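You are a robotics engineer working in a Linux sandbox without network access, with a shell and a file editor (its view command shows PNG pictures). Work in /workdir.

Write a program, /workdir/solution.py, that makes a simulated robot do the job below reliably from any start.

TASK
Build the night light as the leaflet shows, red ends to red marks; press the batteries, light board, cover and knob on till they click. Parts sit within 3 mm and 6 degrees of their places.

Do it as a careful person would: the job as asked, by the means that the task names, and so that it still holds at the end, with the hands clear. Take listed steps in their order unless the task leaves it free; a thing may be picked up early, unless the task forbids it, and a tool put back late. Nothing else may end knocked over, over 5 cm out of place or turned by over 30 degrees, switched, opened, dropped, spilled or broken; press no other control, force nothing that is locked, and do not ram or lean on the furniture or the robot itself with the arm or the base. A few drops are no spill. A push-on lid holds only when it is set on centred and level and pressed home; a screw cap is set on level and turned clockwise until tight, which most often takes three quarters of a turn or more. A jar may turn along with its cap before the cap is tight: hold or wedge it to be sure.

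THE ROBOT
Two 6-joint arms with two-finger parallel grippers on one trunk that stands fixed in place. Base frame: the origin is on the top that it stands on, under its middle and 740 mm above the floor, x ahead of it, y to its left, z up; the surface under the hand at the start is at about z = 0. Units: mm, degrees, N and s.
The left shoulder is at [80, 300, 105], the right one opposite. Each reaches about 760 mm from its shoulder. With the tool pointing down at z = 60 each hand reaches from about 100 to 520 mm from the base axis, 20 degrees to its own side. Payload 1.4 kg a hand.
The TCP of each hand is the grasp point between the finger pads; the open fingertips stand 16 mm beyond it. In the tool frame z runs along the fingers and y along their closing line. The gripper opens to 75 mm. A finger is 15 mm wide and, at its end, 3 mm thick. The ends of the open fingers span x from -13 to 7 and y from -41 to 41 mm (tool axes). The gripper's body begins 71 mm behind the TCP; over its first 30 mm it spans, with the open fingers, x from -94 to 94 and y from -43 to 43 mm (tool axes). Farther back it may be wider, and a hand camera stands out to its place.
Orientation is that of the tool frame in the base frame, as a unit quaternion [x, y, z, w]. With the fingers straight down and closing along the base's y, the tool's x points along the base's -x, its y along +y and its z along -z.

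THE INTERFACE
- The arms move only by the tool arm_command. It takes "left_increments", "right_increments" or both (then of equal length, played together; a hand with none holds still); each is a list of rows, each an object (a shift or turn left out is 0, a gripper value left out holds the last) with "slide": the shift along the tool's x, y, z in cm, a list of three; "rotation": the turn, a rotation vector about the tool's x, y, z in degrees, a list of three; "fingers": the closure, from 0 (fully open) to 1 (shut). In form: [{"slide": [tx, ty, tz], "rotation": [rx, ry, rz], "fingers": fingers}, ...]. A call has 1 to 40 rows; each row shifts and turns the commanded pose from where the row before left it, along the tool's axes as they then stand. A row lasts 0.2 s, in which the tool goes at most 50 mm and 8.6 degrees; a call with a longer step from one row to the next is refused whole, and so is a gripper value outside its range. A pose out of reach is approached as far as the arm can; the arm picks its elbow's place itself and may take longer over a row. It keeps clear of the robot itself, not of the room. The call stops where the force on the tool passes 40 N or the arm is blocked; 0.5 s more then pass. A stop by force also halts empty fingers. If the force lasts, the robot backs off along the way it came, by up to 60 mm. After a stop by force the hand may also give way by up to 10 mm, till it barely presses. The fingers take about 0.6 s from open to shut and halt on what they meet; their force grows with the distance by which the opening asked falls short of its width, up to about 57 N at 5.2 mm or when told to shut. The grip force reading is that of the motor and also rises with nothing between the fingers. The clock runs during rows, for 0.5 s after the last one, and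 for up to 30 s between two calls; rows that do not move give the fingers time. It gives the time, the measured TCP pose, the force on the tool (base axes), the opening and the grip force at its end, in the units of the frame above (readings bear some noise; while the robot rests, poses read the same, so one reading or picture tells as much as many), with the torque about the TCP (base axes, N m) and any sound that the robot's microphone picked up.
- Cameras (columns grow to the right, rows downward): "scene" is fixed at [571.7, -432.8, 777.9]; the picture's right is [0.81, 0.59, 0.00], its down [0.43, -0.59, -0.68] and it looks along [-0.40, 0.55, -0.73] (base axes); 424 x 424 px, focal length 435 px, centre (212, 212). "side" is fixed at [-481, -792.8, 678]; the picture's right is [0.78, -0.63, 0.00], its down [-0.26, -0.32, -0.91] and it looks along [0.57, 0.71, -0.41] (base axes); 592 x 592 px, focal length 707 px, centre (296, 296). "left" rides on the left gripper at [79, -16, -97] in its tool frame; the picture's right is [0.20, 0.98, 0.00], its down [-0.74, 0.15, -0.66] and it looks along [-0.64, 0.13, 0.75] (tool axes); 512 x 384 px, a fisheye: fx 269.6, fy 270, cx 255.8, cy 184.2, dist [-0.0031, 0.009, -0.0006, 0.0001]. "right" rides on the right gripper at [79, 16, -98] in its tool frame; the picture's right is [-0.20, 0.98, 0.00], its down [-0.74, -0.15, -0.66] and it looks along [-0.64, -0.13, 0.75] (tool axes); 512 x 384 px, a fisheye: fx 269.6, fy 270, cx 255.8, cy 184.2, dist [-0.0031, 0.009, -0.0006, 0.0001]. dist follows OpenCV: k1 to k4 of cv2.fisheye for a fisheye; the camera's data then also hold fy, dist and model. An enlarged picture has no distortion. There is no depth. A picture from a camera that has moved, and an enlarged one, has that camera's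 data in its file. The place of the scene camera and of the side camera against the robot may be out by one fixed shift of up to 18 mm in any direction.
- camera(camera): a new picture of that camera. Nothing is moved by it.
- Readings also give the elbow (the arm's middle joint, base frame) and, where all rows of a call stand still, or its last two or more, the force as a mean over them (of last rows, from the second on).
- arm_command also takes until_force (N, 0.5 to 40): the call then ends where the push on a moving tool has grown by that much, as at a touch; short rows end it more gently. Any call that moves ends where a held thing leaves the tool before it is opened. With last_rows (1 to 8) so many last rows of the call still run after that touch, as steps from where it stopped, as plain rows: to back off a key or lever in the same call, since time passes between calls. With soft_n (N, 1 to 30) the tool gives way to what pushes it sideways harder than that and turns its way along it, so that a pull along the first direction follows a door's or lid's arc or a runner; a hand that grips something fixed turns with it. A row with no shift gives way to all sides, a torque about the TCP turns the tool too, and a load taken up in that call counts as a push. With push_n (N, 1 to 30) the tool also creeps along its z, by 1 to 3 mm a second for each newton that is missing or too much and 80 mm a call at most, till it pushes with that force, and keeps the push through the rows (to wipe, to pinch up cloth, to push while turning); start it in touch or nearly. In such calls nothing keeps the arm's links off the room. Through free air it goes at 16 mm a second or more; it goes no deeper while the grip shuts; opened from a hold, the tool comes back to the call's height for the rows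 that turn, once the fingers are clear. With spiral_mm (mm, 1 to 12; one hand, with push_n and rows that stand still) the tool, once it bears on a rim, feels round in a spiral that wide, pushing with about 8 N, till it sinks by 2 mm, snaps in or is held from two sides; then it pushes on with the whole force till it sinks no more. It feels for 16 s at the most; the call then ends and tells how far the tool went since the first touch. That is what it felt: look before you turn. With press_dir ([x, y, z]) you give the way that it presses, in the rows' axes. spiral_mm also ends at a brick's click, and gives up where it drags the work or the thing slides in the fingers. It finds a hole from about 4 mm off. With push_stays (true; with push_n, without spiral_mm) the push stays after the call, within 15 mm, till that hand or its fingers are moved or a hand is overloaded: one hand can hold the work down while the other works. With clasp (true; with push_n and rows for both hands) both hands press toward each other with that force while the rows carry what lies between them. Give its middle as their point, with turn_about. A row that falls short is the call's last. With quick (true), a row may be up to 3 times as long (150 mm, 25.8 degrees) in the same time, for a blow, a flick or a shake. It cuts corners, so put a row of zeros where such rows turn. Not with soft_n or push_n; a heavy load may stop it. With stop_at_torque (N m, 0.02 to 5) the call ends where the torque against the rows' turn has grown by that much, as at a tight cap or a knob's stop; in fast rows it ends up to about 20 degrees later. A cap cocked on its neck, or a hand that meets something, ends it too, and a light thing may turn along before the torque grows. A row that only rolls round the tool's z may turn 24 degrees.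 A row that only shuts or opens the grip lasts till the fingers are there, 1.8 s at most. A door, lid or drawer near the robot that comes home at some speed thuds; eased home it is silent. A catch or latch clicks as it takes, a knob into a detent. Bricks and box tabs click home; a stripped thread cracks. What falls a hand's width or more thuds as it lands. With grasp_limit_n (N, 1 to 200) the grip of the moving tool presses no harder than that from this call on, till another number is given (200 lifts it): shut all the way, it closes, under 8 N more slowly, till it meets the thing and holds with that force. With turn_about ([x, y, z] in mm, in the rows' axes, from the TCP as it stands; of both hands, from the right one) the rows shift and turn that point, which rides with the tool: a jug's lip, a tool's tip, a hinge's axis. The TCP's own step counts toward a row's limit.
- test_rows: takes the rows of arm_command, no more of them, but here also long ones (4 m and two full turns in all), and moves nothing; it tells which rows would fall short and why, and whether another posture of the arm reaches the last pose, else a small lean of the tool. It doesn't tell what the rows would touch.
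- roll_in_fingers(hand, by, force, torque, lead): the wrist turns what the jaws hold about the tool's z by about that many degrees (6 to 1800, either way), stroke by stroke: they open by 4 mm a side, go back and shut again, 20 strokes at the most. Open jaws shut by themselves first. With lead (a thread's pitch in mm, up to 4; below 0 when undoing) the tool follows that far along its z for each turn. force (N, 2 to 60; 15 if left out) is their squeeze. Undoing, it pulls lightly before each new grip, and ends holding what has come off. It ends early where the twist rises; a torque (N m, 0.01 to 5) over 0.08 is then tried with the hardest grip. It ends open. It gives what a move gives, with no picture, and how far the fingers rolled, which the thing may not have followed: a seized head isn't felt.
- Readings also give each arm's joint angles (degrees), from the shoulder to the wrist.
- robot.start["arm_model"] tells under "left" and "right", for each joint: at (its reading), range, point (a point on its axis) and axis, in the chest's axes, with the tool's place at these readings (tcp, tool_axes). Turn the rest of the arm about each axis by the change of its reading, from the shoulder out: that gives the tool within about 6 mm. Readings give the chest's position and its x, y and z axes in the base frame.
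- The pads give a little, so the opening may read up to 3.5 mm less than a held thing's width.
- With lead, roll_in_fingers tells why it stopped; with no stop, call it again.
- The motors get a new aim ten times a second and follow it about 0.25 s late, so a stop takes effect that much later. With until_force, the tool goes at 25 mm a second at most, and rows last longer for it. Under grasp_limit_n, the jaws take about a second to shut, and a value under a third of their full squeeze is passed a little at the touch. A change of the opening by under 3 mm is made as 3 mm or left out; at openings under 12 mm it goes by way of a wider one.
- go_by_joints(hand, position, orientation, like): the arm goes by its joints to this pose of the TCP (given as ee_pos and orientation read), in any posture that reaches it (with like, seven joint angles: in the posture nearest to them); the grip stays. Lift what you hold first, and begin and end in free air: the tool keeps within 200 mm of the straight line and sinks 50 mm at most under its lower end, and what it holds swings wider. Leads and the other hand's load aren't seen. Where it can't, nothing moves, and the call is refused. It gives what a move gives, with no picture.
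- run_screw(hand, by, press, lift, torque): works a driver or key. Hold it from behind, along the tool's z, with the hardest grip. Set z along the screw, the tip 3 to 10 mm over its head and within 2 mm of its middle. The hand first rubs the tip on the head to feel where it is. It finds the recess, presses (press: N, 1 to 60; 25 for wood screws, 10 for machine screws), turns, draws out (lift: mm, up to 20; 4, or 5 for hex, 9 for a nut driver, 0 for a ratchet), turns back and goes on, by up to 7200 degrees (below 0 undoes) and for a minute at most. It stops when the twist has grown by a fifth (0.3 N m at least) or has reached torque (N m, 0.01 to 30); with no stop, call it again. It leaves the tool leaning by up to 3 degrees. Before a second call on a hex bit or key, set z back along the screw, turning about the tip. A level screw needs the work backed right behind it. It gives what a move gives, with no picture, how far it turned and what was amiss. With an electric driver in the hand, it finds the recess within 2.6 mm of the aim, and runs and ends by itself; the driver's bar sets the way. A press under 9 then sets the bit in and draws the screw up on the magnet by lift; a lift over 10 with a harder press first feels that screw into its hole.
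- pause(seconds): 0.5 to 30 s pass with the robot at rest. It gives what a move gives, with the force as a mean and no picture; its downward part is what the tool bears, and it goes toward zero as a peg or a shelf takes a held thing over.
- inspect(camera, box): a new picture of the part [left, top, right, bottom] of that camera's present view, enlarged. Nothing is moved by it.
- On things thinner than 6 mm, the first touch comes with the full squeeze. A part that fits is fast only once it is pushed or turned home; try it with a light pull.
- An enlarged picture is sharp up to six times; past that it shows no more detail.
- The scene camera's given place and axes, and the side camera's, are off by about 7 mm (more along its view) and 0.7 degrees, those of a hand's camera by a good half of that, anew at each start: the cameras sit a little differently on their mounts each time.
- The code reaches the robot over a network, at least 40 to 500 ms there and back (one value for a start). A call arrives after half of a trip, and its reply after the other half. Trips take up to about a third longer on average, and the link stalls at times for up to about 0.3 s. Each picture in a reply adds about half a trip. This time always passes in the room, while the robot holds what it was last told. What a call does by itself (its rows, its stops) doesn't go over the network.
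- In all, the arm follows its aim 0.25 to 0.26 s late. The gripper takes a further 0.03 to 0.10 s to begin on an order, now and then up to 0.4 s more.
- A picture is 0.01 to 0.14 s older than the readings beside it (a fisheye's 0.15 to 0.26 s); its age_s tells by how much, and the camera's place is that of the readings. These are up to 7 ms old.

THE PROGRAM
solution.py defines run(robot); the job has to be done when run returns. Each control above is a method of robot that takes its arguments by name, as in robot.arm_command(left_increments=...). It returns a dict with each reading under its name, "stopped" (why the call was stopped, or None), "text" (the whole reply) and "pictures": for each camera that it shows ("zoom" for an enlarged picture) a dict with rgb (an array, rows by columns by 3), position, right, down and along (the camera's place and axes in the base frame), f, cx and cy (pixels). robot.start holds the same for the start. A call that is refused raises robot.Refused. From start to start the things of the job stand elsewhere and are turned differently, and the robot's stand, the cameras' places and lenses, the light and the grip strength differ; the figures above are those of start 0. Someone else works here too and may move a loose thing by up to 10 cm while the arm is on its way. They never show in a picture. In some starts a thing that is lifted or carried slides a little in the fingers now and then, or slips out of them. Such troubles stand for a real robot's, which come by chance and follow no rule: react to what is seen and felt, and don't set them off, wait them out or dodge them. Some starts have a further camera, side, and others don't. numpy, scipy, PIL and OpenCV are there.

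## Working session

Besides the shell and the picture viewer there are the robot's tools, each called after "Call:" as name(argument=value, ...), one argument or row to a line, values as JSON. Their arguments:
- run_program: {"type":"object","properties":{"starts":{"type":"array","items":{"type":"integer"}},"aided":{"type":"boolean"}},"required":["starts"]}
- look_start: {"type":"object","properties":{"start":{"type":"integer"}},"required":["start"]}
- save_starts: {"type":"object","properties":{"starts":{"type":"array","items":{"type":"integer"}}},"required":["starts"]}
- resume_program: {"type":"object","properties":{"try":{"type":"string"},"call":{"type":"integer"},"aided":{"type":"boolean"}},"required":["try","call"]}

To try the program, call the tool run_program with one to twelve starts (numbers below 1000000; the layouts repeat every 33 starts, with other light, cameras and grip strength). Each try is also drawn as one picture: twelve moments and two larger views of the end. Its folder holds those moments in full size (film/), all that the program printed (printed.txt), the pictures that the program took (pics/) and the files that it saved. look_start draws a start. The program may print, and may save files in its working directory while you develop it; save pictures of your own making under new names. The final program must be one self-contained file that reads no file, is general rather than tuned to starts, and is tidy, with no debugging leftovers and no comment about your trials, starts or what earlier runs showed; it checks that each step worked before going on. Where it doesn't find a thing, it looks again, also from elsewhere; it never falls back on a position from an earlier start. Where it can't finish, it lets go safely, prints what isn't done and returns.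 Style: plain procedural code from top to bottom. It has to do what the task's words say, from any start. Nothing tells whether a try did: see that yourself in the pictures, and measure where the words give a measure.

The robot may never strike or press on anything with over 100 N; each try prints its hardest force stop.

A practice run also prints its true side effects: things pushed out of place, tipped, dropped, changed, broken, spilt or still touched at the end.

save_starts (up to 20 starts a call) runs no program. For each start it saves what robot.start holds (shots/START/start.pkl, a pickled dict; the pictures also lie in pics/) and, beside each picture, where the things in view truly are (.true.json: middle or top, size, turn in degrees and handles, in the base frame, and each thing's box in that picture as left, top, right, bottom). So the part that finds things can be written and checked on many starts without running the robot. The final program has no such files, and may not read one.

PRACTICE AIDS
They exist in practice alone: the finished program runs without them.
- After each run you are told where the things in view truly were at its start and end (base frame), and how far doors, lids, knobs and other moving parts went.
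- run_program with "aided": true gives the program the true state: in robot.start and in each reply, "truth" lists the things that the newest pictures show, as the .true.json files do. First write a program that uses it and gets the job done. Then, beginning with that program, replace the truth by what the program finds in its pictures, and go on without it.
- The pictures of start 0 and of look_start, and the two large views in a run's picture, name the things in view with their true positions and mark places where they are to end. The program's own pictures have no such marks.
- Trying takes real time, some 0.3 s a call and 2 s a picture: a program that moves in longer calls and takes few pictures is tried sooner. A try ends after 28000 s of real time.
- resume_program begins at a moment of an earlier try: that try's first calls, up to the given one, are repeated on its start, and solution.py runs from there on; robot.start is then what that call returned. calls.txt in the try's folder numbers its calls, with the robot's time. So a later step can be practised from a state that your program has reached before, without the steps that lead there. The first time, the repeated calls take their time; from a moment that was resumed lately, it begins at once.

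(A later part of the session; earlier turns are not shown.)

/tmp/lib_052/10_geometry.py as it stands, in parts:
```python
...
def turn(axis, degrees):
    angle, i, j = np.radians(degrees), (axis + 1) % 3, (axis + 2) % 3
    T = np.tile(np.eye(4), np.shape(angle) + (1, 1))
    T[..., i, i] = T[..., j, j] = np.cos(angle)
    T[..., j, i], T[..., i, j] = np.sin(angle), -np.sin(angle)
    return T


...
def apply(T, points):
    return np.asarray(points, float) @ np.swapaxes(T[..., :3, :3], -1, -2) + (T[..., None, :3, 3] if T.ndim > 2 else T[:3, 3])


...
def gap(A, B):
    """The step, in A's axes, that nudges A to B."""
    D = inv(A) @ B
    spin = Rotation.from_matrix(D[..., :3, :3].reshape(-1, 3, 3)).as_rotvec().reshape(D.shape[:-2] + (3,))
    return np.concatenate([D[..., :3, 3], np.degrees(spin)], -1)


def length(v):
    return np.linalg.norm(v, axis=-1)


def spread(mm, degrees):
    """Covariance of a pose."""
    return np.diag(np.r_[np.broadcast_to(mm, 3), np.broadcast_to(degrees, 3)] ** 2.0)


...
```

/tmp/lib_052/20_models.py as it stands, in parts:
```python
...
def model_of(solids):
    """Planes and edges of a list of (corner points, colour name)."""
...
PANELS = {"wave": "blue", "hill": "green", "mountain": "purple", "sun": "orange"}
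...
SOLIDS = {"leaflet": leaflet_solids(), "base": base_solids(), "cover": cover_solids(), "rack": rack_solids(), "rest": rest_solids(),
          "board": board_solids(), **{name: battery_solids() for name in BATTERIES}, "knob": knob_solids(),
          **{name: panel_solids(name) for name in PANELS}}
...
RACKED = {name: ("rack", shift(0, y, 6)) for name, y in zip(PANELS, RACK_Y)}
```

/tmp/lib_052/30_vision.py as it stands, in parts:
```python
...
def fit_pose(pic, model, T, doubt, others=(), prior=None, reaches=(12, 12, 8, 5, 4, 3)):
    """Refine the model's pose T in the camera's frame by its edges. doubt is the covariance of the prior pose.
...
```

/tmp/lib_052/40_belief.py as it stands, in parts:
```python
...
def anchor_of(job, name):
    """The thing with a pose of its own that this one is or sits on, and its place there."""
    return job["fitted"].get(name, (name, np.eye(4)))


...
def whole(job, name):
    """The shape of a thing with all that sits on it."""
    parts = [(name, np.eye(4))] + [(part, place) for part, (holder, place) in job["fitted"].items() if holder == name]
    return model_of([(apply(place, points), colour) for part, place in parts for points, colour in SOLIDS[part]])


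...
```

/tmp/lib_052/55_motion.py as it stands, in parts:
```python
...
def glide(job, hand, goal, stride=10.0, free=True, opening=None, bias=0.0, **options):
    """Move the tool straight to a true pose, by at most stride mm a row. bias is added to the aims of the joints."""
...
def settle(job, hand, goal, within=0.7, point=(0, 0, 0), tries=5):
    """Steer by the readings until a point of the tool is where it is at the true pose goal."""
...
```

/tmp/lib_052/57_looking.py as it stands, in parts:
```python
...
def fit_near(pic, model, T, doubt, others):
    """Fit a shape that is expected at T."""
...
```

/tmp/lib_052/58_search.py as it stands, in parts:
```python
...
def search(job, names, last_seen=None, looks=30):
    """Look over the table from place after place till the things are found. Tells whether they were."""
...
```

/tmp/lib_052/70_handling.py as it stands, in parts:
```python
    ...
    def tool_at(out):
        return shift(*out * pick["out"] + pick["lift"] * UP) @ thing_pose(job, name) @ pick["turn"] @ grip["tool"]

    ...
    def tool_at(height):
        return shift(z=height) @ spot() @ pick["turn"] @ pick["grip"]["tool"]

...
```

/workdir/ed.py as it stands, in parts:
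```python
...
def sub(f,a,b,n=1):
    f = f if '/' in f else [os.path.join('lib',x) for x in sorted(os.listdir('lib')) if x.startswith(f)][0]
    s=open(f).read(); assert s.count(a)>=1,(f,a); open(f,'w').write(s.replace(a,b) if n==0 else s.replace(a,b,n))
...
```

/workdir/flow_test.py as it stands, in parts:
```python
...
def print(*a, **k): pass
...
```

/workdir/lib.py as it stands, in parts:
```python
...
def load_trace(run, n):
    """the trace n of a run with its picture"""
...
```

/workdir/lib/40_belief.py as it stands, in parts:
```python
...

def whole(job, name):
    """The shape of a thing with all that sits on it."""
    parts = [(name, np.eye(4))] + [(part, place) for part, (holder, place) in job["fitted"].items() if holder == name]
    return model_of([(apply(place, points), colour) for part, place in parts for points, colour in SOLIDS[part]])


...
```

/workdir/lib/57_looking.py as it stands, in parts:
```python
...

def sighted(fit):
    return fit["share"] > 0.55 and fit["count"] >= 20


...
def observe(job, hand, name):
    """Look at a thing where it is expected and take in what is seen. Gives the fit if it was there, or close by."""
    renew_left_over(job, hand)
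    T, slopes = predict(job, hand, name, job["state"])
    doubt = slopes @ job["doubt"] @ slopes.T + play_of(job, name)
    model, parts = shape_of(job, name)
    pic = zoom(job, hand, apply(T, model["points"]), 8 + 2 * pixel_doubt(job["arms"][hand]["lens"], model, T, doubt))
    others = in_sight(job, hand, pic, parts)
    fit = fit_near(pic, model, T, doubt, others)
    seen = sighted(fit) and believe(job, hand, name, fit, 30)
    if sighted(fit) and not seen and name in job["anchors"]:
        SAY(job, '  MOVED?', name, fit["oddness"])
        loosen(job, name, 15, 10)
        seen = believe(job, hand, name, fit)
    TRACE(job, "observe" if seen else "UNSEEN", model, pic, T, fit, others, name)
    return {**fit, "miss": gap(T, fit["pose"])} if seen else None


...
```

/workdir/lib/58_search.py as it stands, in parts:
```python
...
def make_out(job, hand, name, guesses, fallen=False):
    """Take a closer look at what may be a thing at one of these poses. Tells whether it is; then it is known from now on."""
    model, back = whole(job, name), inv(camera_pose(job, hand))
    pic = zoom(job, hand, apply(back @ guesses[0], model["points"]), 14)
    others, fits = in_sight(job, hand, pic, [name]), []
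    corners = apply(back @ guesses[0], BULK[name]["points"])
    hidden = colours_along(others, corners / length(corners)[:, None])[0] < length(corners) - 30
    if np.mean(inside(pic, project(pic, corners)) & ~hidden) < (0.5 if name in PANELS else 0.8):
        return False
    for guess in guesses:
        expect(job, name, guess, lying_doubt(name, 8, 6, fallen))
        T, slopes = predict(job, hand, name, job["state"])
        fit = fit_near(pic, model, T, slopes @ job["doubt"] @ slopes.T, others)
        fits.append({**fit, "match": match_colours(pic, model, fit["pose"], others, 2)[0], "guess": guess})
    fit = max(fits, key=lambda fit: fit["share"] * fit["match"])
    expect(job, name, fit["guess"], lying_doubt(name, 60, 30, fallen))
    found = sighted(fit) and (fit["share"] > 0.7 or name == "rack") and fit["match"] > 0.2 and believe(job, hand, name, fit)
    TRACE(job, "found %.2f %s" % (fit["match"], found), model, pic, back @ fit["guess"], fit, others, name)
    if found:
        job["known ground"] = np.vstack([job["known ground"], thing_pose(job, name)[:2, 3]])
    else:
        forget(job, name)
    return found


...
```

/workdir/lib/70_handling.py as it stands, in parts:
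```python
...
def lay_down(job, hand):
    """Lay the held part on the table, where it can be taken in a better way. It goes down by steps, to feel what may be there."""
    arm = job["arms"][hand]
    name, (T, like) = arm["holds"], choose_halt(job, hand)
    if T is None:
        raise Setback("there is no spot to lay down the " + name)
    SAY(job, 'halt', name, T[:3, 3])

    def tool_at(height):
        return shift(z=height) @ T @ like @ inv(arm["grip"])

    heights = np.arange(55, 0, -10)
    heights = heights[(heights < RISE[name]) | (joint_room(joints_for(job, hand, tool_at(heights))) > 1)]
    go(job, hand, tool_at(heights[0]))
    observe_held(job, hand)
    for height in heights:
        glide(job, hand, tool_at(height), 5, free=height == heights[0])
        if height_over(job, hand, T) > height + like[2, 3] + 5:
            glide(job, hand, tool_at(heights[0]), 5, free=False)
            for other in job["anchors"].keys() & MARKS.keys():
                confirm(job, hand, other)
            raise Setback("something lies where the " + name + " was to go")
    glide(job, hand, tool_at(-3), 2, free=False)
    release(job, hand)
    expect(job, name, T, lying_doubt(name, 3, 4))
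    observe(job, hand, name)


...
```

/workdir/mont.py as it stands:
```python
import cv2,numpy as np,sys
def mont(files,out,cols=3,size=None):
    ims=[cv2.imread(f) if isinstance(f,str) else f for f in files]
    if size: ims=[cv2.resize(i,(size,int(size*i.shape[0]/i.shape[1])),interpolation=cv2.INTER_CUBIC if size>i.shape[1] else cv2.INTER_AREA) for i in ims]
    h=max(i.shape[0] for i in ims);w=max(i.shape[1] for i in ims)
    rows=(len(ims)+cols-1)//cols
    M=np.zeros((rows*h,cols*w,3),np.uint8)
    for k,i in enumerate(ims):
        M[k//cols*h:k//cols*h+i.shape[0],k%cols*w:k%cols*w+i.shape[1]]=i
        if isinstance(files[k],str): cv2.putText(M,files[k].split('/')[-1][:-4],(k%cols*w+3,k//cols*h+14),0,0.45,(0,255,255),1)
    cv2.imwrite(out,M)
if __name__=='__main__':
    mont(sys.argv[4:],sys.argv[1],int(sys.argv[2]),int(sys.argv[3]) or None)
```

```bash
cd /workdir && cat > lean_test.py <<'EOF'
from lib import *
import re
runs=[os.path.basename(d) for r in sys.argv[1].split(',') for d in sorted(glob.glob(f'runs/{r}_start*'))]
LIM=float(sys.argv[2])
def model_with(leans):
    parts=[('rack',np.eye(4))]+[(p,RACKED[p][1]@turn(X,a)) for p,a in leans.items()]
    return model_of([(apply(place, points), colour) for part, place in parts for points, colour in SOLIDS[part]])
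def variant(pic,fit,others,left,LEANS,doubt,rounds,rev):
    leans=dict.fromkeys(left,0.0)
    for p in (left[::-1] if rev else left)*rounds:
        for a in LEANS:
            if a==leans[p]: continue
            tr=fit_pose(pic,model_with({**leans,p:a}),fit['pose'],doubt,others,reaches=(14,10,8,5,4,3))
            if tr['share']>fit['share']+0.02: fit,leans[p]=tr,a
    return fit,leans
V=[((-1.7,1.7),spread(3,1),1,True),((-1,1,-2,2),spread(3,1),1,True),((-1,1,-2,2),spread(3,1),1,False),((0,-1,1,-2,2),spread(3,1),2,True)]
rows=[]
for run in runs:
    left=list(PANELS)
    for line in open(f'runs/{run}/said.txt'):
        m=re.search(r'closed (wave|hill|mountain|sun)',line)
        if m and m[1] in left: left.remove(m[1])
        m=re.search(r'#(\d+) (observe|UNSEEN) rack share ([\d.]+)',line)
        if not m or float(m[3])>LIM or not left: continue
        t,pic,others,hand=load_trace(run,int(m[1]))
        out=[]
        for v in V:
            t0=time.time(); f,leans=variant(pic,t['fit'],others,left,*v); out.append((f['share'],length(gap(t['T'],f['pose'])[:3]),time.time()-t0))
        rows.append([(t['fit']['share'],length(gap(t['T'],t['fit']['pose'])[:3]),0)]+out)
        print(run,m[1],len(left),np.array(rows[-1])[:,0],np.array(rows[-1])[:,1].round(1),leans,flush=True)
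R=np.array(rows); print(R.mean(0).T); print(R[...,0].min(0))
EOF
timeout 570 python3 lean_test.py 049,050,052 0.70
```

```text
049_start108 74 2 [0.7  0.93 0.98 0.96 0.98] [2.2 2.2 0.7 0.7 0.7] {'mountain': 0.0, 'sun': 1}
049_start111 63 2 [0.66 0.95 0.98 0.91 0.98] [3.3 1.3 1.2 1.2 1.2] {'mountain': 0.0, 'sun': 1}
049_start111 64 2 [0.66 0.93 0.96 0.89 0.96] [2.1 2.1 0.8 2.2 0.8] {'mountain': 0.0, 'sun': 1}
049_start112 88 1 [0.7  0.84 0.88 0.88 0.88] [1.7 2.6 2.5 2.5 2.5] {'sun': 2}
049_start113 75 2 [0.65 0.94 0.95 0.89 0.95] [3.7 1.1 0.5 1.2 0.5] {'mountain': 0.0, 'sun': 1}
049_start115 63 3 [0.69 0.85 0.9  0.86 0.9 ] [1.2 0.9 0.6 1.1 0.6] {'hill': 0.0, 'mountain': 0.0, 'sun': 1}
049_start119 68 3 [0.68 0.89 0.91 0.74 0.91] [2.3 1.3 0.7 1.9 0.7] {'hill': 0.0, 'mountain': 0.0, 'sun': 1}
050_start120 68 2 [0.63 0.87 0.95 0.86 0.95] [3.3 2.  1.  2.2 1. ] {'mountain': 0.0, 'sun': 1}
050_start121 130 2 [0.63 0.77 0.74 0.71 0.74] [0.5 0.7 0.8 1.3 0.8] {'mountain': 0.0, 'sun': 1}
050_start121 131 2 [0.61 0.77 0.74 0.72 0.74] [0.3 0.8 0.7 1.6 0.7] {'mountain': 0.0, 'sun': 1}
050_start121 137 1 [0.7 0.7 0.7 0.7 0.7] [1.5 1.5 1.5 1.5 1.5] {'sun': 0.0}
050_start122 57 3 [0.62 0.72 0.78 0.78 0.78] [1.1 1.1 1.1 1.1 1.1] {'hill': 0.0, 'mountain': 0.0, 'sun': -2}
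050_start122 58 3 [0.63 0.73 0.77 0.77 0.77] [0.2 0.2 0.2 0.2 0.2] {'hill': 0.0, 'mountain': 0.0, 'sun': -2}
050_start122 64 2 [0.6  0.71 0.8  0.77 0.8 ] [1.9 1.2 2.5 1.2 2.5] {'mountain': 1, 'sun': -2}
050_start122 65 2 [0.6  0.71 0.74 0.74 0.74] [1.1 2.1 0.6 0.6 0.6] {'mountain': 0.0, 'sun': -2}
050_start126 74 3 [0.68 0.83 0.87 0.82 0.87] [2.4 1.3 0.8 2.4 0.8] {'hill': 0.0, 'mountain': 0.0, 'sun': 1}
050_start126 75 3 [0.68 0.83 0.88 0.75 0.88] [1.2 1.8 0.6 0.5 0.6] {'hill': 0.0, 'mountain': 0.0, 'sun': 1}
050_start126 82 2 [0.62 0.7  0.77 0.8  0.77] [11.   3.1  1.6  2.1  1.6] {'mountain': 0.0, 'sun': 2}
050_start126 83 2 [0.56 0.7  0.79 0.67 0.79] [3.  2.3 4.1 2.6 4.1] {'mountain': -1, 'sun': 2}
050_start128 57 3 [0.67 0.7  0.84 0.84 0.84] [2.3 2.3 2.2 2.2 2.2] {'hill': 0.0, 'mountain': 0.0, 'sun': 2}
050_start128 63 2 [0.62 0.76 0.87 0.77 0.87] [1.4 2.7 1.3 2.  1.3] {'mountain': -1, 'sun': 2}
050_start128 64 2 [0.62 0.74 0.85 0.76 0.85] [0.6 2.4 1.  1.6 1. ] {'mountain': -1, 'sun': 2}
050_start129 74 2 [0.62 0.91 0.92 0.84 0.92] [2.8 2.  1.  2.3 1. ] {'mountain': 0.0, 'sun': 1}
050_start130 77 1 [0.67 0.88 0.9  0.9  0.9 ] [1.8 0.5 0.3 0.3 0.3] {'sun': 2}
052_start133 66 3 [0.53 0.93 0.96 0.74 0.96] [3.6 1.4 1.4 2.1 1.4] {'hill': 0.0, 'mountain': -2, 'sun': 2}
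052_start133 67 3 [0.5  0.77 0.81 0.7  0.81] [2.7 1.3 1.3 2.1 1.3] {'hill': 0.0, 'mountain': -2, 'sun': 2}
052_start133 69 3 [0.57 0.8  0.89 0.86 0.89] [3.4 1.  1.1 1.2 1.1] {'hill': 0.0, 'mountain': -2, 'sun': 2}
052_start133 75 2 [0.62 0.9  0.91 0.91 0.91] [9.4 8.6 8.4 8.4 8.4] {'mountain': -2, 'sun': 2}
052_start133 77 2 [0.7  0.81 0.85 0.85 0.92] [1.6 1.7 1.4 1.7 0.8] {'mountain': -2, 'sun': 2}
052_start135 94 2 [0.66 0.8  0.84 0.72 0.84] [2.7 1.3 2.5 2.9 2.5] {'mountain': 0.0, 'sun': 1}
052_start138 69 2 [0.54 0.82 0.82 0.8  0.82] [6.9 1.6 1.2 1.7 1.2] {'mountain': 0.0, 'sun': 1}
052_start140 64 3 [0.66 0.83 0.9  0.9  0.9 ] [2.1 2.9 2.6 2.6 2.6] {'hill': 0.0, 'mountain': 0.0, 'sun': 2}
052_start140 65 3 [0.65 0.84 0.89 0.89 0.89] [0.7 1.5 1.1 1.1 1.1] {'hill': 0.0, 'mountain': 0.0, 'sun': 2}
052_start140 72 2 [0.62 0.68 0.78 0.78 0.78] [1.3 1.3 1.4 1.4 1.4] {'mountain': 0.0, 'sun': 2}
052_start140 82 1 [0.7  0.88 0.88 0.88 0.88] [2.2 2.3 2.4 2.4 2.4] {'sun': 2}
052_start140 83 1 [0.7  0.87 0.84 0.84 0.84] [0.7 1.3 1.3 1.3 1.3] {'sun': 2}
052_start141 73 3 [0.68 0.84 0.87 0.77 0.87] [2.6 1.  0.9 0.9 0.9] {'hill': 0.0, 'mountain': 0.0, 'sun': 1}
052_start141 79 2 [0.67 0.82 0.83 0.81 0.83] [5.2 2.2 0.9 2.5 0.9] {'mountain': 0.0, 'sun': 1}
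052_start141 80 2 [0.67 0.83 0.82 0.81 0.82] [2.9 4.  1.9 4.5 1.9] {'mountain': 0.0, 'sun': 1}
052_start143 70 2 [0.62 0.8  0.78 0.75 0.78] [2.1 1.4 2.1 1.  2.1] {'mountain': 0.0, 'sun': 1}
[[0.64 0.81 0.85 0.81 0.86]
 [2.58 1.86 1.5  1.86 1.49]
 [0.   0.36 0.7  0.7  1.41]]
[0.5  0.68 0.7  0.67 0.7 ]
```

```bash
cd /workdir && cp -r lib /tmp/lib_c14 && cat > t.py <<'EOF'
from ed import *
sub('40','''def whole(job, name):
    """The shape of a thing with all that sits on it."""
    parts = [(name, np.eye(4))] + [(part, place) for part, (holder, place) in job["fitted"].items() if holder == name]
    return model_of([(apply(place, points), colour) for part, place in parts for points, colour in SOLIDS[part]])
''','''def whole(job, name, **leans):
    """The shape of a thing with all that sits on it. A panel may be given a lean."""
    parts = [(name, np.eye(4))] + [(part, place) for part, (holder, place) in job["fitted"].items() if holder == name]
    return model_of([(apply(place @ turn(X, leans.get(part, 0)), points), colour)
                     for part, place in parts for points, colour in SOLIDS[part]])
''')
sub('57','''def sighted(fit):''','''def allow_for_leans(job, name, pic, fit, others):
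    """Better a middling fit of the rack: its panels may lean in their slots, which shows most in the tallest."""
    leans = {}
    for panel in reversed(PANELS):
        if anchor_of(job, panel)[0] == name == "rack" and 0.35 < fit["share"] < 0.8:
            for lean in (-1, 1, -2, 2):
                model = whole(job, name, **{**leans, panel: lean})
                better = fit_pose(pic, model, fit["pose"], spread(3, 1), others, reaches=(14, 10, 8, 5, 4, 3))
                if better["share"] > fit["share"] + 0.02:
                    fit, leans[panel] = {**fit, **better}, lean
    return fit


def sighted(fit):''')
sub('57','''    fit = fit_near(pic, model, T, doubt, others)
    seen =''','''    fit = allow_for_leans(job, name, pic, fit_near(pic, model, T, doubt, others), others)
    seen =''')
sub('58','''    fit = max(fits, key=lambda fit: fit["share"] * fit["match"])
''','''    fit = allow_for_leans(job, name, pic, max(fits, key=lambda fit: fit["share"] * fit["match"]), others)
''')
sub('70','''    for height in heights:
        glide(job, hand, tool_at(height), 5, free=height == heights[0])
''','''    settle(job, hand, tool_at(heights[0]), 2.5, tries=2)
    for height in heights[1:]:
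        glide(job, hand, tool_at(height), 5, free=False)
''')
EOF
python3 t.py; python3 --version; grep -n "RISE *=" -A2 lib/*.py; cat lib/35_leaflet.py lib/50_room.py
```

```text
Python 3.13.15
lib/60_grips.py:74:RISE = {"first battery": 38, "second battery": 38, "board": 30, "cover": 55, "knob": 28, **{name: 20 for name in PANELS}}
lib/60_grips.py-75-PLAY = {"take": 12, "fit": 7, "lay": 8}
lib/60_grips.py-76-UNFIT = -2000.0
# ---------------------------------------------------------------- the leaflet, which stands in the arms' way

LEAFLET_FACE = """
..............................
.:::::...:::..................
......:::....:::.....::.....:.
..............................
..++:....++:.....:::....WWWw..
.+#+###::+++++:.:+++:..wWWWWw.
.:++##+.::++++.:+++++:.:++W+:.
.....:......:.....:::....:::..
......:::.....::.....::.....:.
......::.............:......:.
..ww:.....+b:....+gg.....pp...
.ww++www..:++....:++.....++...
.wwwwwww.wwwww...w::w...w:::..
.wwwwwww..:ww....:ww....:ww...
.:....w:...........::.:.......
......:w....:ow.....wwwwwwww..
...wo.......#p+.....wWWWoWWw..
...:o:.....:bb#.....ww++++Ww..
...:+:.....WW++w....wWWWWWWw..
...www.....wWWW.....wWWWWWWw..
..............................""".split()
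INKS = {".": (0, 0, -0.05), ":": (0, 0, -0.34), "+": (0.04, -0.03, -0.73), "#": (0, 0, -1.14), "w": (0.07, -0.11, -0.32),
        "W": (0.16, -0.24, -0.66), "b": (-0.15, 0.2, -1), "g": (-0.19, -0.18, -0.74), "p": (0.12, 0.21, -0.96), "o": (0.32, -0.15, -0.79)}


def leaflet_match(pic, poses, columns, blur):
    """How well the picture agrees with the leaflet's face at each of these poses in the camera's frame."""
    stress = np.float32([2.5, 2.5, 1])
    face = np.float32([[INKS[c] for c in row] for row in LEAFLET_FACE]) * stress
    face = cv2.resize(face, (columns, round(0.7 * columns)), interpolation=cv2.INTER_AREA)
    x, y = np.meshgrid(*((np.arange(n) + 0.5) / n for n in face.shape[1::-1]))
    points, face = apply(SHEET, np.stack([420 * x - 210, 297 - 297 * y, 0 * x], -1).reshape(-1, 3)), face.reshape(-1, 3)
    if ("ink", blur) not in pic:
        ink = pic["feature"] * stress
        ink[..., 2] -= cv2.blur(cv2.morphologyEx(ink[..., 2], cv2.MORPH_CLOSE, np.ones((41, 41))), (21, 21))
        pic["ink", blur] = cv2.GaussianBlur(ink, (0, 0), blur)
    scores = []
    for part in np.array_split(poses, len(poses) // 4000 + 1):
        uv = project(pic, apply(part, points))
        seen = (inside(pic, uv) * sample(pic["open"], uv))[..., None].astype(np.float32)
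        count = seen.sum(1, keepdims=True) + 1e-3
        a, b = (seen * (v - (seen * v).sum(1, keepdims=True) / count) for v in (sample(pic["ink", blur], uv), face))
        match = (a * b).sum((1, 2)) / np.sqrt(((a * a).sum((1, 2)) + 0.01 * count[:, 0, 0]) * (b * b).sum((1, 2)) + 1e-6)
        scores.append(match * ramp(count[:, 0, 0] / len(points), -0.1, 0.45))
    return np.concatenate(scores)


def refine_leaflet(pic, T, mm, degrees, random):
    """The best pose of the leaflet near T in the camera's frame, and how well it agrees."""
    steps, size = np.zeros((1, 6)), np.array([mm, mm, 0.5 * mm, 0.3 * degrees, 0.3 * degrees, degrees])
    for n in range(12):
        steps = np.vstack([steps[:1], steps[random.integers(len(steps), size=200)] + random.normal(0, 1, (200, 6)) * size * 0.72 ** n])
        scores = leaflet_match(pic, T @ nudge(steps), *((15, 4.0) if n < 3 else (30, 1.8)))
        steps = steps[np.argsort(0.004 * length(steps / size) ** 2 - scores)[:12]]
    return T @ nudge(steps[0]), float(scores.max())


def spot_leaflet(pic, camera, random):
    """The likeliest pose of the leaflet in the frame of a camera at this pose, and how well it agrees."""
    x, y, facing = (v.ravel() for v in np.meshgrid(np.arange(240, 900, 20), np.arange(-660, 661, 20), np.arange(-72, 73, 8)))
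    poses = inv(camera) @ shift(x, y) @ turn(Z, np.degrees(np.arctan2(y, x)) - 90 + facing)
    poses = poses[inside(pic, project(pic, apply(poses @ SHEET, [(0, 120, 0)])[:, 0]), -40)]
    if not len(poses):
        return np.eye(4), 0.0
    scores, found = leaflet_match(pic, poses, 15, 4.0), []
    for _ in range(4):
        T = poses[scores.argmax()]
        found.append(refine_leaflet(pic, T, 14.0, 5.0, random))
        scores[length(poses[:, :3, 3] - T[:3, 3]) < 50] = -1
    return max(found, key=lambda match: match[1])


# ---------------------------------------------------------------- keeping clear

def along(T, start, end, radius, count):
    """A row of balls (x, y, z, radius) fixed to the frames T."""
    centres = apply(T, np.linspace(start, end, count))
    return np.concatenate([centres, np.full(centres.shape[:-1] + (1,), float(radius))], -1)


def hand_balls(hand, opening):
    """Balls (x, y, z, radius) that cover the hand, in the tool's frame."""
    finger = ((14, -3.5, 4.5, 1.5, 2), (8, -9, 4, 2.2, 2.5), (2, -14, 3.5, 2.6, 3), (-5, -20, 3, 3.3, 4),
              (-13, -26, 2, 4.4, 5), (-24, -35, 0, 7, 8), (-36, -45, -2, 10, 11), (-52, -80, -5, 14, 17))
    balls = [(x, side * (opening / 2 + y), z, r) for z, x0, x1, y, r in finger for x in np.linspace(x0, x1, 3) for side in (-1, 1)]
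    balls += [(x, y, -78, 25) for x in (-76, -44, -12) for y in (-27, 27)] + [(-44, 0, -112, 38), (-44, 0, -145, 38)]
    return np.array(balls + [(x, -SIDE[hand] * y, z, r) for x, y, z, r in ((84, 16, -106, 25), (52, 8, -114, 16), (20, 0, -120, 18))])


def load_balls(name, grip):
    """Small balls along the edges of a held thing, in the tool's frame."""
    points = MODELS[name]["points"]
    low, high = points.min(0), points.max(0)
    grid = box(*(np.linspace(a, b, 2 + int((b - a) / 35)) for a, b in zip(low, high)))
    return np.c_[apply(grip, grid), np.ones(len(grid))]


def body_balls(job, hand, q, balls):
    """At the joint angles q: the balls of the upper arm, and those of the rest of the arm with the given tool balls."""
    upper, fore, wrist, housing, tool = true_frames(arm_errors(job, hand), q, hand)
    centres = apply(tool, balls[:, :3])
    outer = [np.concatenate([centres, np.broadcast_to(balls[:, 3:], centres.shape[:-1] + (1,))], -1),
             along(wrist, (0, 0, 0), (-25, 0, WRIST), 55, 2), along(fore, (-45, 0, 20), (-10, 0, FORE - 50), 48, 5)]
    return along(upper, (0, 0, 0), (0, 0, UPPER), 48, 6), np.concatenate(outer, -2)


def robot_balls(job, hand, parked=False):
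    """Balls that cover the other arm, the pole between the arms and their feet."""
    other = OTHER[hand]
    q, balls, berth = job["arms"][other]["q"], hand_balls(other, job["arms"][other]["opening"]), 0
    if not holds_out(job, other):
        q, balls, berth = PARKED[other] if parked else q, hand_balls(other, 75)[36:], 16
    pole = [along(np.eye(4), (0, 0, 20), (0, 0, 60), 58, 2), along(np.eye(4), (-15, 0, 80), (-165, 0, 600), 36, 14)]
    feet = [along(FOOT[h], (0, 0, -75), (0, 0, 0), 58, 3) for h in SIDE]
    return np.vstack([np.vstack(body_balls(job, other, q, balls)) + (0, 0, 0, berth), *pole, *feet])


def surroundings(job, hand, without=None, parked=False):
    """What an arm has to keep clear of, without one thing if so told, and with the other arm where it is or parked."""
    shapes = [(BULK[name], T) for name, T in thing_poses(job).items() if name != without] + [(PLATE, FOOT[h] @ shift(z=-105)) for h in SIDE]
    planes = [model["planes"] @ inv(T) for model, T in shapes]
    unknown = [name for name in BULK if name not in (*thing_poses(job), "rest", *(arm["holds"] for arm in job["arms"].values()))]
    floor = max([BULK[name]["points"][:, 2].max() + 8 for name in unknown], default=0.0)
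    starts = np.cumsum([0] + [len(p) for p in planes])
    return {"planes": np.vstack(planes).astype(np.float32), "balls": robot_balls(job, hand, parked),
            "first": np.concatenate([start + model["first"] for start, (model, _) in zip(starts, shapes)]),
            "bounds": ConvexHull(job["known ground"]).equations, "floor": floor}


def outside(shape, points):
    """About how far the points are from a shape; below zero inside it."""
    heights = points.astype(np.float32) @ shape["planes"][:, :3].T + shape["planes"][:, 3]
    return np.maximum.reduceat(heights, shape["first"], axis=-1).min(-1)


def beyond_ground(room, points):
    """How far the points lie outside the part of the table that is known to be open."""
    return (points[..., :2] @ room["bounds"][:, :2].T + room["bounds"][:, 2]).max(-1)


def from_feet(points):
    """How far points, as the robot reads them, are from the space round its feet that it keeps its hands out of."""
    x, y, z = np.moveaxis(points, -1, 0)
    return np.sqrt((x - 61) ** 2 + np.maximum(np.abs(np.abs(y) - 300) - 72, 0) ** 2 + (z - 43) ** 2) - 45


def clearance(job, hand, q, balls, room):
    """Least distance between the arm and the room at each of the joint angles q.

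    Height over the table counts for less up to where the small things end, as one of them may have been moved."""
    upper, outer = body_balls(job, hand, q, balls)
    centres, radii, n = outer[..., :3], outer[..., 3], len(balls)
    free = np.minimum(outside(room, centres), WALL_GAP - beyond_ground(room, centres))
    floor = np.minimum(room["floor"], 140 + np.maximum(centres[..., 0] - 60, 0))
    free = np.minimum(free, centres[..., 2] - floor + 1.5 * (radii < 3.5))
    squares = np.sum(centres ** 2, -1)[..., None] + np.sum(room["balls"][:, :3] ** 2, -1) - 2 * centres @ room["balls"][:, :3].T
    free = np.minimum(free, (np.sqrt(np.abs(squares)) - room["balls"][:, 3]).min(-1))
    own = length(centres[..., :n, None, :] - upper[..., None, :, :3]) - upper[..., None, :, 3]
    own = np.minimum(own.min(-1), from_feet(apply(frames(q, hand)[-1], balls[:, :3])))
    free[..., :n] = np.minimum(free[..., :n], own)
    height = np.interp((centres[..., 2] - radii).min(-1), (12, 67, 1000), (12, 24, 957))
    return np.minimum((free - radii).min(-1), height)


PLATE = model_of([(box((-40, 40), (-102, 102), (0, 12)), "dark")])
OTHER = {"left": "right", "right": "left"}
WALL_GAP = 175.0


def escape(job, hand, q, balls, room):
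    """Small steps that lead from the joint angles q out of a narrow place."""
    steps, free = [q], clearance(job, hand, q[None], balls, room)[0]
    while free < 24 and len(steps) < 14:
        tool = frames(steps[-1], hand)[-1]
        out = UP - tool[:3, 2]
        ways = np.vstack([UP, -tool[:3, 2], out, job["random"].normal(0.4 * out, 1, (100, 3))])
        turns = job["random"].normal(0, 1.2, (len(ways), 6)) * (0, 0, 0, 1, 1, 1) * (np.arange(len(ways)) > 2)[:, None]
        ways = 9 * ways / length(ways)[:, None]
        q = solve_joints(shift(*ways.T) @ tool @ nudge(turns), hand)
        after = clearance(job, hand, q, balls, room)
        fit = (joint_room(q) > min(1.5, joint_room(steps[-1]))) & (after > free - 0.5)
        if not fit.any():
            break
        best = np.where(fit, after + 0.15 * ways @ out, -np.inf).argmax()
        steps, free = steps + [q[best]], after[best]
    return steps


def route(job, hand, goal, balls, room):
    """Joint angles to pass on the way to the goal, or None where no clear way is found."""
    out, into = (escape(job, hand, q, balls, room) for q in (job["arms"][hand]["q"], goal))
    stops = way_between(job, hand, out[-1], into[-1], balls, room)
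    return stops and out[1:] + stops + into[-2::-1]


def way_between(job, hand, start, goal, balls, room):
    """Grow a tree of clear moves from either end till the two meet, then cut the corners."""
    random, ends = job["random"], clearance(job, hand, np.array([start, goal]), balls, room)

    def toward(a, b, margin):
        """The clear part of the straight way from a to b, and whether that is all of it."""
        q = np.linspace(a, b, 2 + int(np.abs((b - a) * JOINT_TRAVEL).sum() / 16))
        near = [end - 1.0 + 0.08 * np.abs((q - p) * JOINT_TRAVEL).sum(-1) for end, p in zip(ends, (start, goal))]
        need = np.minimum(margin, np.minimum(*near))
        for k in range(1, len(q), 12):
            blocked = clearance(job, hand, q[k:k + 12], balls, room) < need[k:k + 12]
            if blocked.any():
                return q[:k + blocked.argmax()], False
        return q, True

    def nearest(tree, q):
        return tree[length((np.array([way[-1] for way in tree]) - q) * JOINT_TRAVEL).argmin()]

    trees, aim = ([[start]], [[goal]]), goal
    for n, margin in enumerate(np.linspace(22, 12, 700)):
        way = nearest(trees[n % 2], aim)
        clear, _ = toward(way[-1], aim, margin)
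        way = way + [clear[len(clear) * 3 // 4]]
        other = nearest(trees[1 - n % 2], way[-1])
        if toward(way[-1], other[-1], margin)[1]:
            break
        trees[n % 2].append(way)
        aim = start + random.uniform(-0.2, 1.2, 6) * (goal - start) + random.normal(0, 1, 6) * random.uniform(4, 30)
        aim = np.clip(aim + random.uniform(0, 1) * (PARKED[hand] - aim) * (0, 1, 1, 1, 1, 0), *(JOINT_RANGE + [[3], [-3]]))
    else:
        return None
    stops = way + other[::-1] if n % 2 == 0 else other + way[::-1]
    for _ in range(3):
        points = [q for a, b in zip(stops, stops[1:]) for q in np.linspace(a, b, 3, endpoint=False)][::-1]
        stops = stops[-1:]
        while points:
            last = next((k for k in range(len(points) - 1, 0, -1) if toward(stops[-1], points[k], margin)[1]), 0)
            stops, points = stops + [points[last]], points[last + 1:]
        if len(stops) == 2:
            return [goal]
    return stops[-2::-1]


JOINT_TRAVEL = np.array([6.5, 6.5, 6.0, 4.5, 3.0, 2.0])
PARKED = {hand: np.array([8 * side, -35, 88, 80, 0, 0]) for hand, side in SIDE.items()}
```

```bash
cd /workdir && cat lib/60_grips.py
```

```text
# ---------------------------------------------------------------- choosing a grip

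def grip_pose(x, y, tip, heading, pitch):
    """The tool in a part's frame: fingertips down to the height tip over (x, y), pitched about their closing line."""
    tool = turn(Z, heading) @ DOWN @ turn(Y, pitch)
    lowest = apply(tool, [(-5, 0, 16), (6, 0, 16), (-17, 0, 2)])[:, 2].min()
    pad = apply(tool, (0, 0, 11))
    return shift(x - pad[0], y - pad[1], tip - lowest) @ tool


def grips_from(side, spots, pitches, steepest=35):
    """Grips on the side of a part that is up in the frame side: the tool's pose in the part's frame, the way out from there,
    the width, a cost, and whether the part can be fitted so."""
    return [{"tool": side @ grip_pose(x, y, tip, heading, pitch), "out": side[:3, 2], "width": width,
             "cost": cost + 0.4 * abs(pitch) + 0.01 * pitch ** 2, "fits": fits and abs(pitch) <= steepest}
            for x, y, tip, heading, width, cost, fits in spots for pitch in pitches]


def panel_grips(name):
    """A panel is fitted by its top. One that has fallen may be taken by a side or the foot, or, lying flat, by two edges."""
    tips = {"wave": ((0, 32), (30, 32)), "hill": ((35, 55),), "mountain": ((0, 78), (36, 76)),
            "sun": ((0, 105), (20, 96), (28, 96), (50, 66))}[name]
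    spots = [(x, 0, tip, 0, 4.0, abs(x) * 0.3, True) for offset, tip in tips for x in sorted({offset, -offset})]
    grips, coarse = grips_from(np.eye(4), spots, np.arange(-75, 76, 5.0), 75), np.arange(-60, 61, 15.0)
    for way in (-1, 1):
        spots = [(-way * z, 0, 40, 0, 4.0, -15, False) for z in (25, panel_top(name, 60) - 12)]
        grips += grips_from(turn(Y, 90 * way), spots, coarse)
    grips += grips_from(turn(Y, 180), [(x, 0, tip, 0, 4.0, 0, False) for x, tip in ((0, -20), (-48, -34), (48, -34))], coarse)
    spans = [(0, 3.5, 90, 60.0), (0, 7, 90, 60.0)]
    for x in {"wave": (0, -45, 45), "hill": (0, -38, 38), "mountain": (), "sun": (-51, 51)}[name]:
        foot, top = TAB * (abs(x) > 30), panel_top(name, x + np.arange(-5, 6)).max()
        spans.append((x, (foot + top) / 2, 0, top - foot))
    spots = [(x, z, tip, heading + flip, width, 30 + 5 * tip + 0.2 * abs(x), False)
             for x, z, heading, width in spans for flip in (0, 180) for tip in (-1, -2.5)]
    return grips + grips_from(turn(X, 90), spots, (-45, -30, -15, 0, 15, 30, 45))


def grips_of(name):
    if name in PANELS:
        return panel_grips(name)
    if name in BATTERIES:
        spots = [(x, 0, -5.3, heading, 14.2, abs(x) * 2, x == 0) for x in (0, -12, 12, -22, 22) for heading in (0, 180)]
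        spots += [(0, 0, -5.3, heading, 50.0, 30, False) for heading in (90, -90)]
    elif name == "board":
        spots = [(x, 0, 6.5, heading, 36.0, abs(x), abs(x) < 15) for x in (0, -10, 10, -30, 30) for heading in (0, 180)]
    elif name == "cover":
        spots = [(x, 19, 33.5, heading, 49.4, abs(x), abs(x) < 15) for x in (0, -12, 12, -25, 25) for heading in (0, 180)]
    else:
        spots = [(0, 0, 4.0, 0, 21.8, 0, True)]
    return grips_from(np.eye(4), spots, np.arange(-90 if name == "knob" else -60, 36, 5.0))


def stances_of(name, purpose):
    """How the hand may be turned about a part to "take", "fit" or "lay" it: the turns, what they add to its height, their costs.

    A turn either leaves the part as it looks, or leans it by what it will put up with."""
    spins = np.arange(0, 360, 15) if name == "knob" else (0, 180) if name in PANELS else (0,)
    if name in PANELS:
        leans, lift, cost = (0, -2.5, 2.5), 0.0, 8.0
    elif name in BATTERIES:
        leans, lift, cost = (0, -10, 10, -20, 20) + (-30, 30) * (purpose != "fit"), 0.17 * (purpose == "take"), 1.0
    else:
        leans, lift, cost = (0, 20, 32, 44) if (name, purpose) == ("knob", "lay") else (0,), 0.17, 0.5
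    spins, leans = (v.ravel() for v in np.meshgrid(spins, leans))
    lifts = lift * np.abs(leans)
    shallow = (lifts > 4) & (purpose == "take")
    return turn(Z, spins) @ turn(Y if name == "knob" else X, leans), lifts, cost * np.abs(leans) + 170 * shallow


GRIPS = {name: grips_of(name) for name in PLACES}
TOUCHES = grips_from(np.eye(4), [(0, 0, 0, heading, 0.0, 10 * (heading % 180 > 0), True) for heading in range(0, 360, 30)],
                     np.arange(-70, 31, 10.0))
TIPS = (0, 0, 16)
RISE = {"first battery": 38, "second battery": 38, "board": 30, "cover": 55, "knob": 28, **{name: 20 for name in PANELS}}
PLAY = {"take": 12, "fit": 7, "lay": 8}
UNFIT = -2000.0
REGRIP = {name: -250.0 if name in PANELS else -70.0 for name in PLACES}


def rate_grips(job, hand, name, where, grips, purpose):
    """How well the hand gets to each grip on the part at the pose where, out of it, and straight up from there.

    Gives for each grip a score (UNFIT where it does not, very low where the fingertips brush something on their way in,
    lower where it was tried before), and the turn, the lift and the way out of its best stance."""
    turns, lifts, costs = stances_of(name, purpose)
    tools = shift(z=lifts) @ where @ turns @ np.array([grip["tool"] for grip in grips])[:, None]
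    ups = outs = np.broadcast_to(UP, tools.shape[:2] + (3,))
    if name in PANELS and purpose == "take":
        outs = np.einsum("sij,gj->gsi", (where @ turns)[:, :3, :3], [grip["out"] for grip in grips])
    ways = RISE[name] * np.array([0 * ups, 0.5 * outs, outs, ups])
    q = true_joints(arm_errors(job, hand), shift(*np.moveaxis(ways, -1, 0)) @ tools, hand)
    reach = joint_room(q).min(0)
    score = np.full(reach.shape, UNFIT)
    room = surroundings(job, hand, name, parked=True)
    widths = np.array([grip["width"] for grip in grips])[:, None]
    for width in np.unique(widths):
        fit = (widths == width) & (reach > 1.5)
        if fit.any():
            balls = hand_balls(hand, min(75, width + PLAY[purpose]))
            free, wide = (clearance(job, hand, q[:, fit], some, room).min(0) for some in (balls, balls[30:]))
            merit = 3 * np.minimum(wide, 12) + 4 * np.minimum(reach[fit], 8) + 5 * np.minimum(free, 1)
            brushes = (free > -4) & (wide > -0.5) & (purpose == "take")
            score[fit] = np.where(free > -0.5, merit, np.where(brushes, merit - 300 + 30 * free, UNFIT))
    for tried in job["arms"][hand]["tried"]:
        unlike = length(gap(tried, tools) / np.repeat((40, 25), 3))
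        score -= 50 * np.exp(-unlike ** 2)
    best = (score - costs).argmax(1)
    return (score - costs).max(1), turns[best], lifts[best], outs[np.arange(len(grips)), best]


def rate_held(job, hand, where, purpose):
    """How well the hand brings the part that it holds to the pose where, and how the part is then turned."""
    arm = job["arms"][hand]
    scores, turns, lifts, _ = rate_grips(job, hand, arm["holds"], where, [{"tool": inv(arm["grip"]), "width": arm["width"]}], purpose)
    return scores[0], shift(z=lifts[0]) @ turns[0]


def best_pick(job, name, where, fit_scores, grips=None):
    """The best way to take a part from the pose where. fit_scores rates, for each hand that may, every grip at the part's place."""
    grips, picks = grips or GRIPS[name], []
    for hand, later in fit_scores.items():
        scores, turns, lifts, outs = rate_grips(job, hand, name, where, grips, "take")
        scores += np.maximum(later, REGRIP[name]) - [grip["cost"] for grip in grips]
        k = scores.argmax()
        picks.append({"hand": hand, "grip": grips[k], "turn": turns[k], "lift": lifts[k], "out": outs[k],
                      "score": scores[k], "direct": later[k] > REGRIP[name]})
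    return max(picks, key=lambda pick: pick["score"])


def rate_place(job, name):
    fits = [grip["fits"] for grip in GRIPS[name]]
    return {hand: np.where(fits, rate_grips(job, hand, name, place_of(job, name), GRIPS[name], "fit")[0], UNFIT) for hand in SIDE}


def choose_halt(job, hand):
    """A free spot on the table where the hand can lay the part that it holds, to take it anew: its pose there, and the turn."""
    name = job["arms"][hand]["holds"]
    random, fit_scores, room = job["random"], rate_place(job, name), surroundings(job, hand)
    spots = GROUND + random.uniform(-20, 20, GROUND.shape) * (1, 1, 0)
    free = np.minimum(outside(room, spots + (0, 0, 5)), length(spots[:, :2]) - 60) - length(BULK[name]["points"][:, :2]).max()
    fitter = max(SIDE, key=lambda h: fit_scores[h].max())
    weights = ramp(free, 0, 50) * (beyond_ground(room, spots) < 20) * (spots[:, 0] > 60)
    weights = weights * np.prod([ramp(FROM_FOOT[h], 120, 220) * ramp(FROM_FOOT[h], 540, 380) for h in (hand, fitter)], 0)
    best = UNFIT / 2, None, None
    for n, spot in enumerate(spots[random.choice(len(spots), 150, p=(weights + 1e-9) / (weights + 1e-9).sum())]):
        T = shift(*spot[:2], height_of(job, name)) @ turn(Z, random.uniform(-180, 180))
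        score, like = rate_held(job, hand, T, "lay")
        if score > 0 and weights.max() > 0:
            score += best_pick(job, name, T, fit_scores)["score"] - 0.03 * length(spot - tool_pose(job, hand)[:3, 3])
            best = max(best, (score, T, like), key=lambda halt: halt[0])
        if best[0] > 200 - 2 * n:
            break
    return best[1:]


def choose_meeting(job, giver):
    """Joint angles at which a hand can hold out its panel in mid-air, and how the other hand then takes it."""
    arm, random, taker = job["arms"][giver], job["random"], OTHER[giver]
    name, count = arm["holds"], 4000
    fit_scores = {taker: rate_place(job, name)[taker]}
    poses = shift(*random.uniform((150, -120, 160), (450, 120, 360), (count, 3)).T)
    poses[:, :3, :3] = Rotation.from_quat(random.normal(0, 1, (count, 4))).as_matrix()
    q = true_joints(arm_errors(job, giver), poses @ inv(arm["grip"]), giver)
    poses, q = poses[joint_room(q) > 8], q[joint_room(q) > 8]
    clear = clearance(job, giver, q, arm_balls(job, giver), surroundings(job, giver, parked=True)) > 40
    best = None, {"score": UNFIT / 2}
    for T, joints in zip(poses[clear][:40], q[clear]):
        meeting = {**job, "anchors": {**job["anchors"], name: T}, "arms": {**job["arms"], giver: {**arm, "q": joints}}}
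        best = max(best, (joints, best_pick(meeting, name, T, fit_scores)), key=lambda plan: plan[1]["score"])
    return best
```

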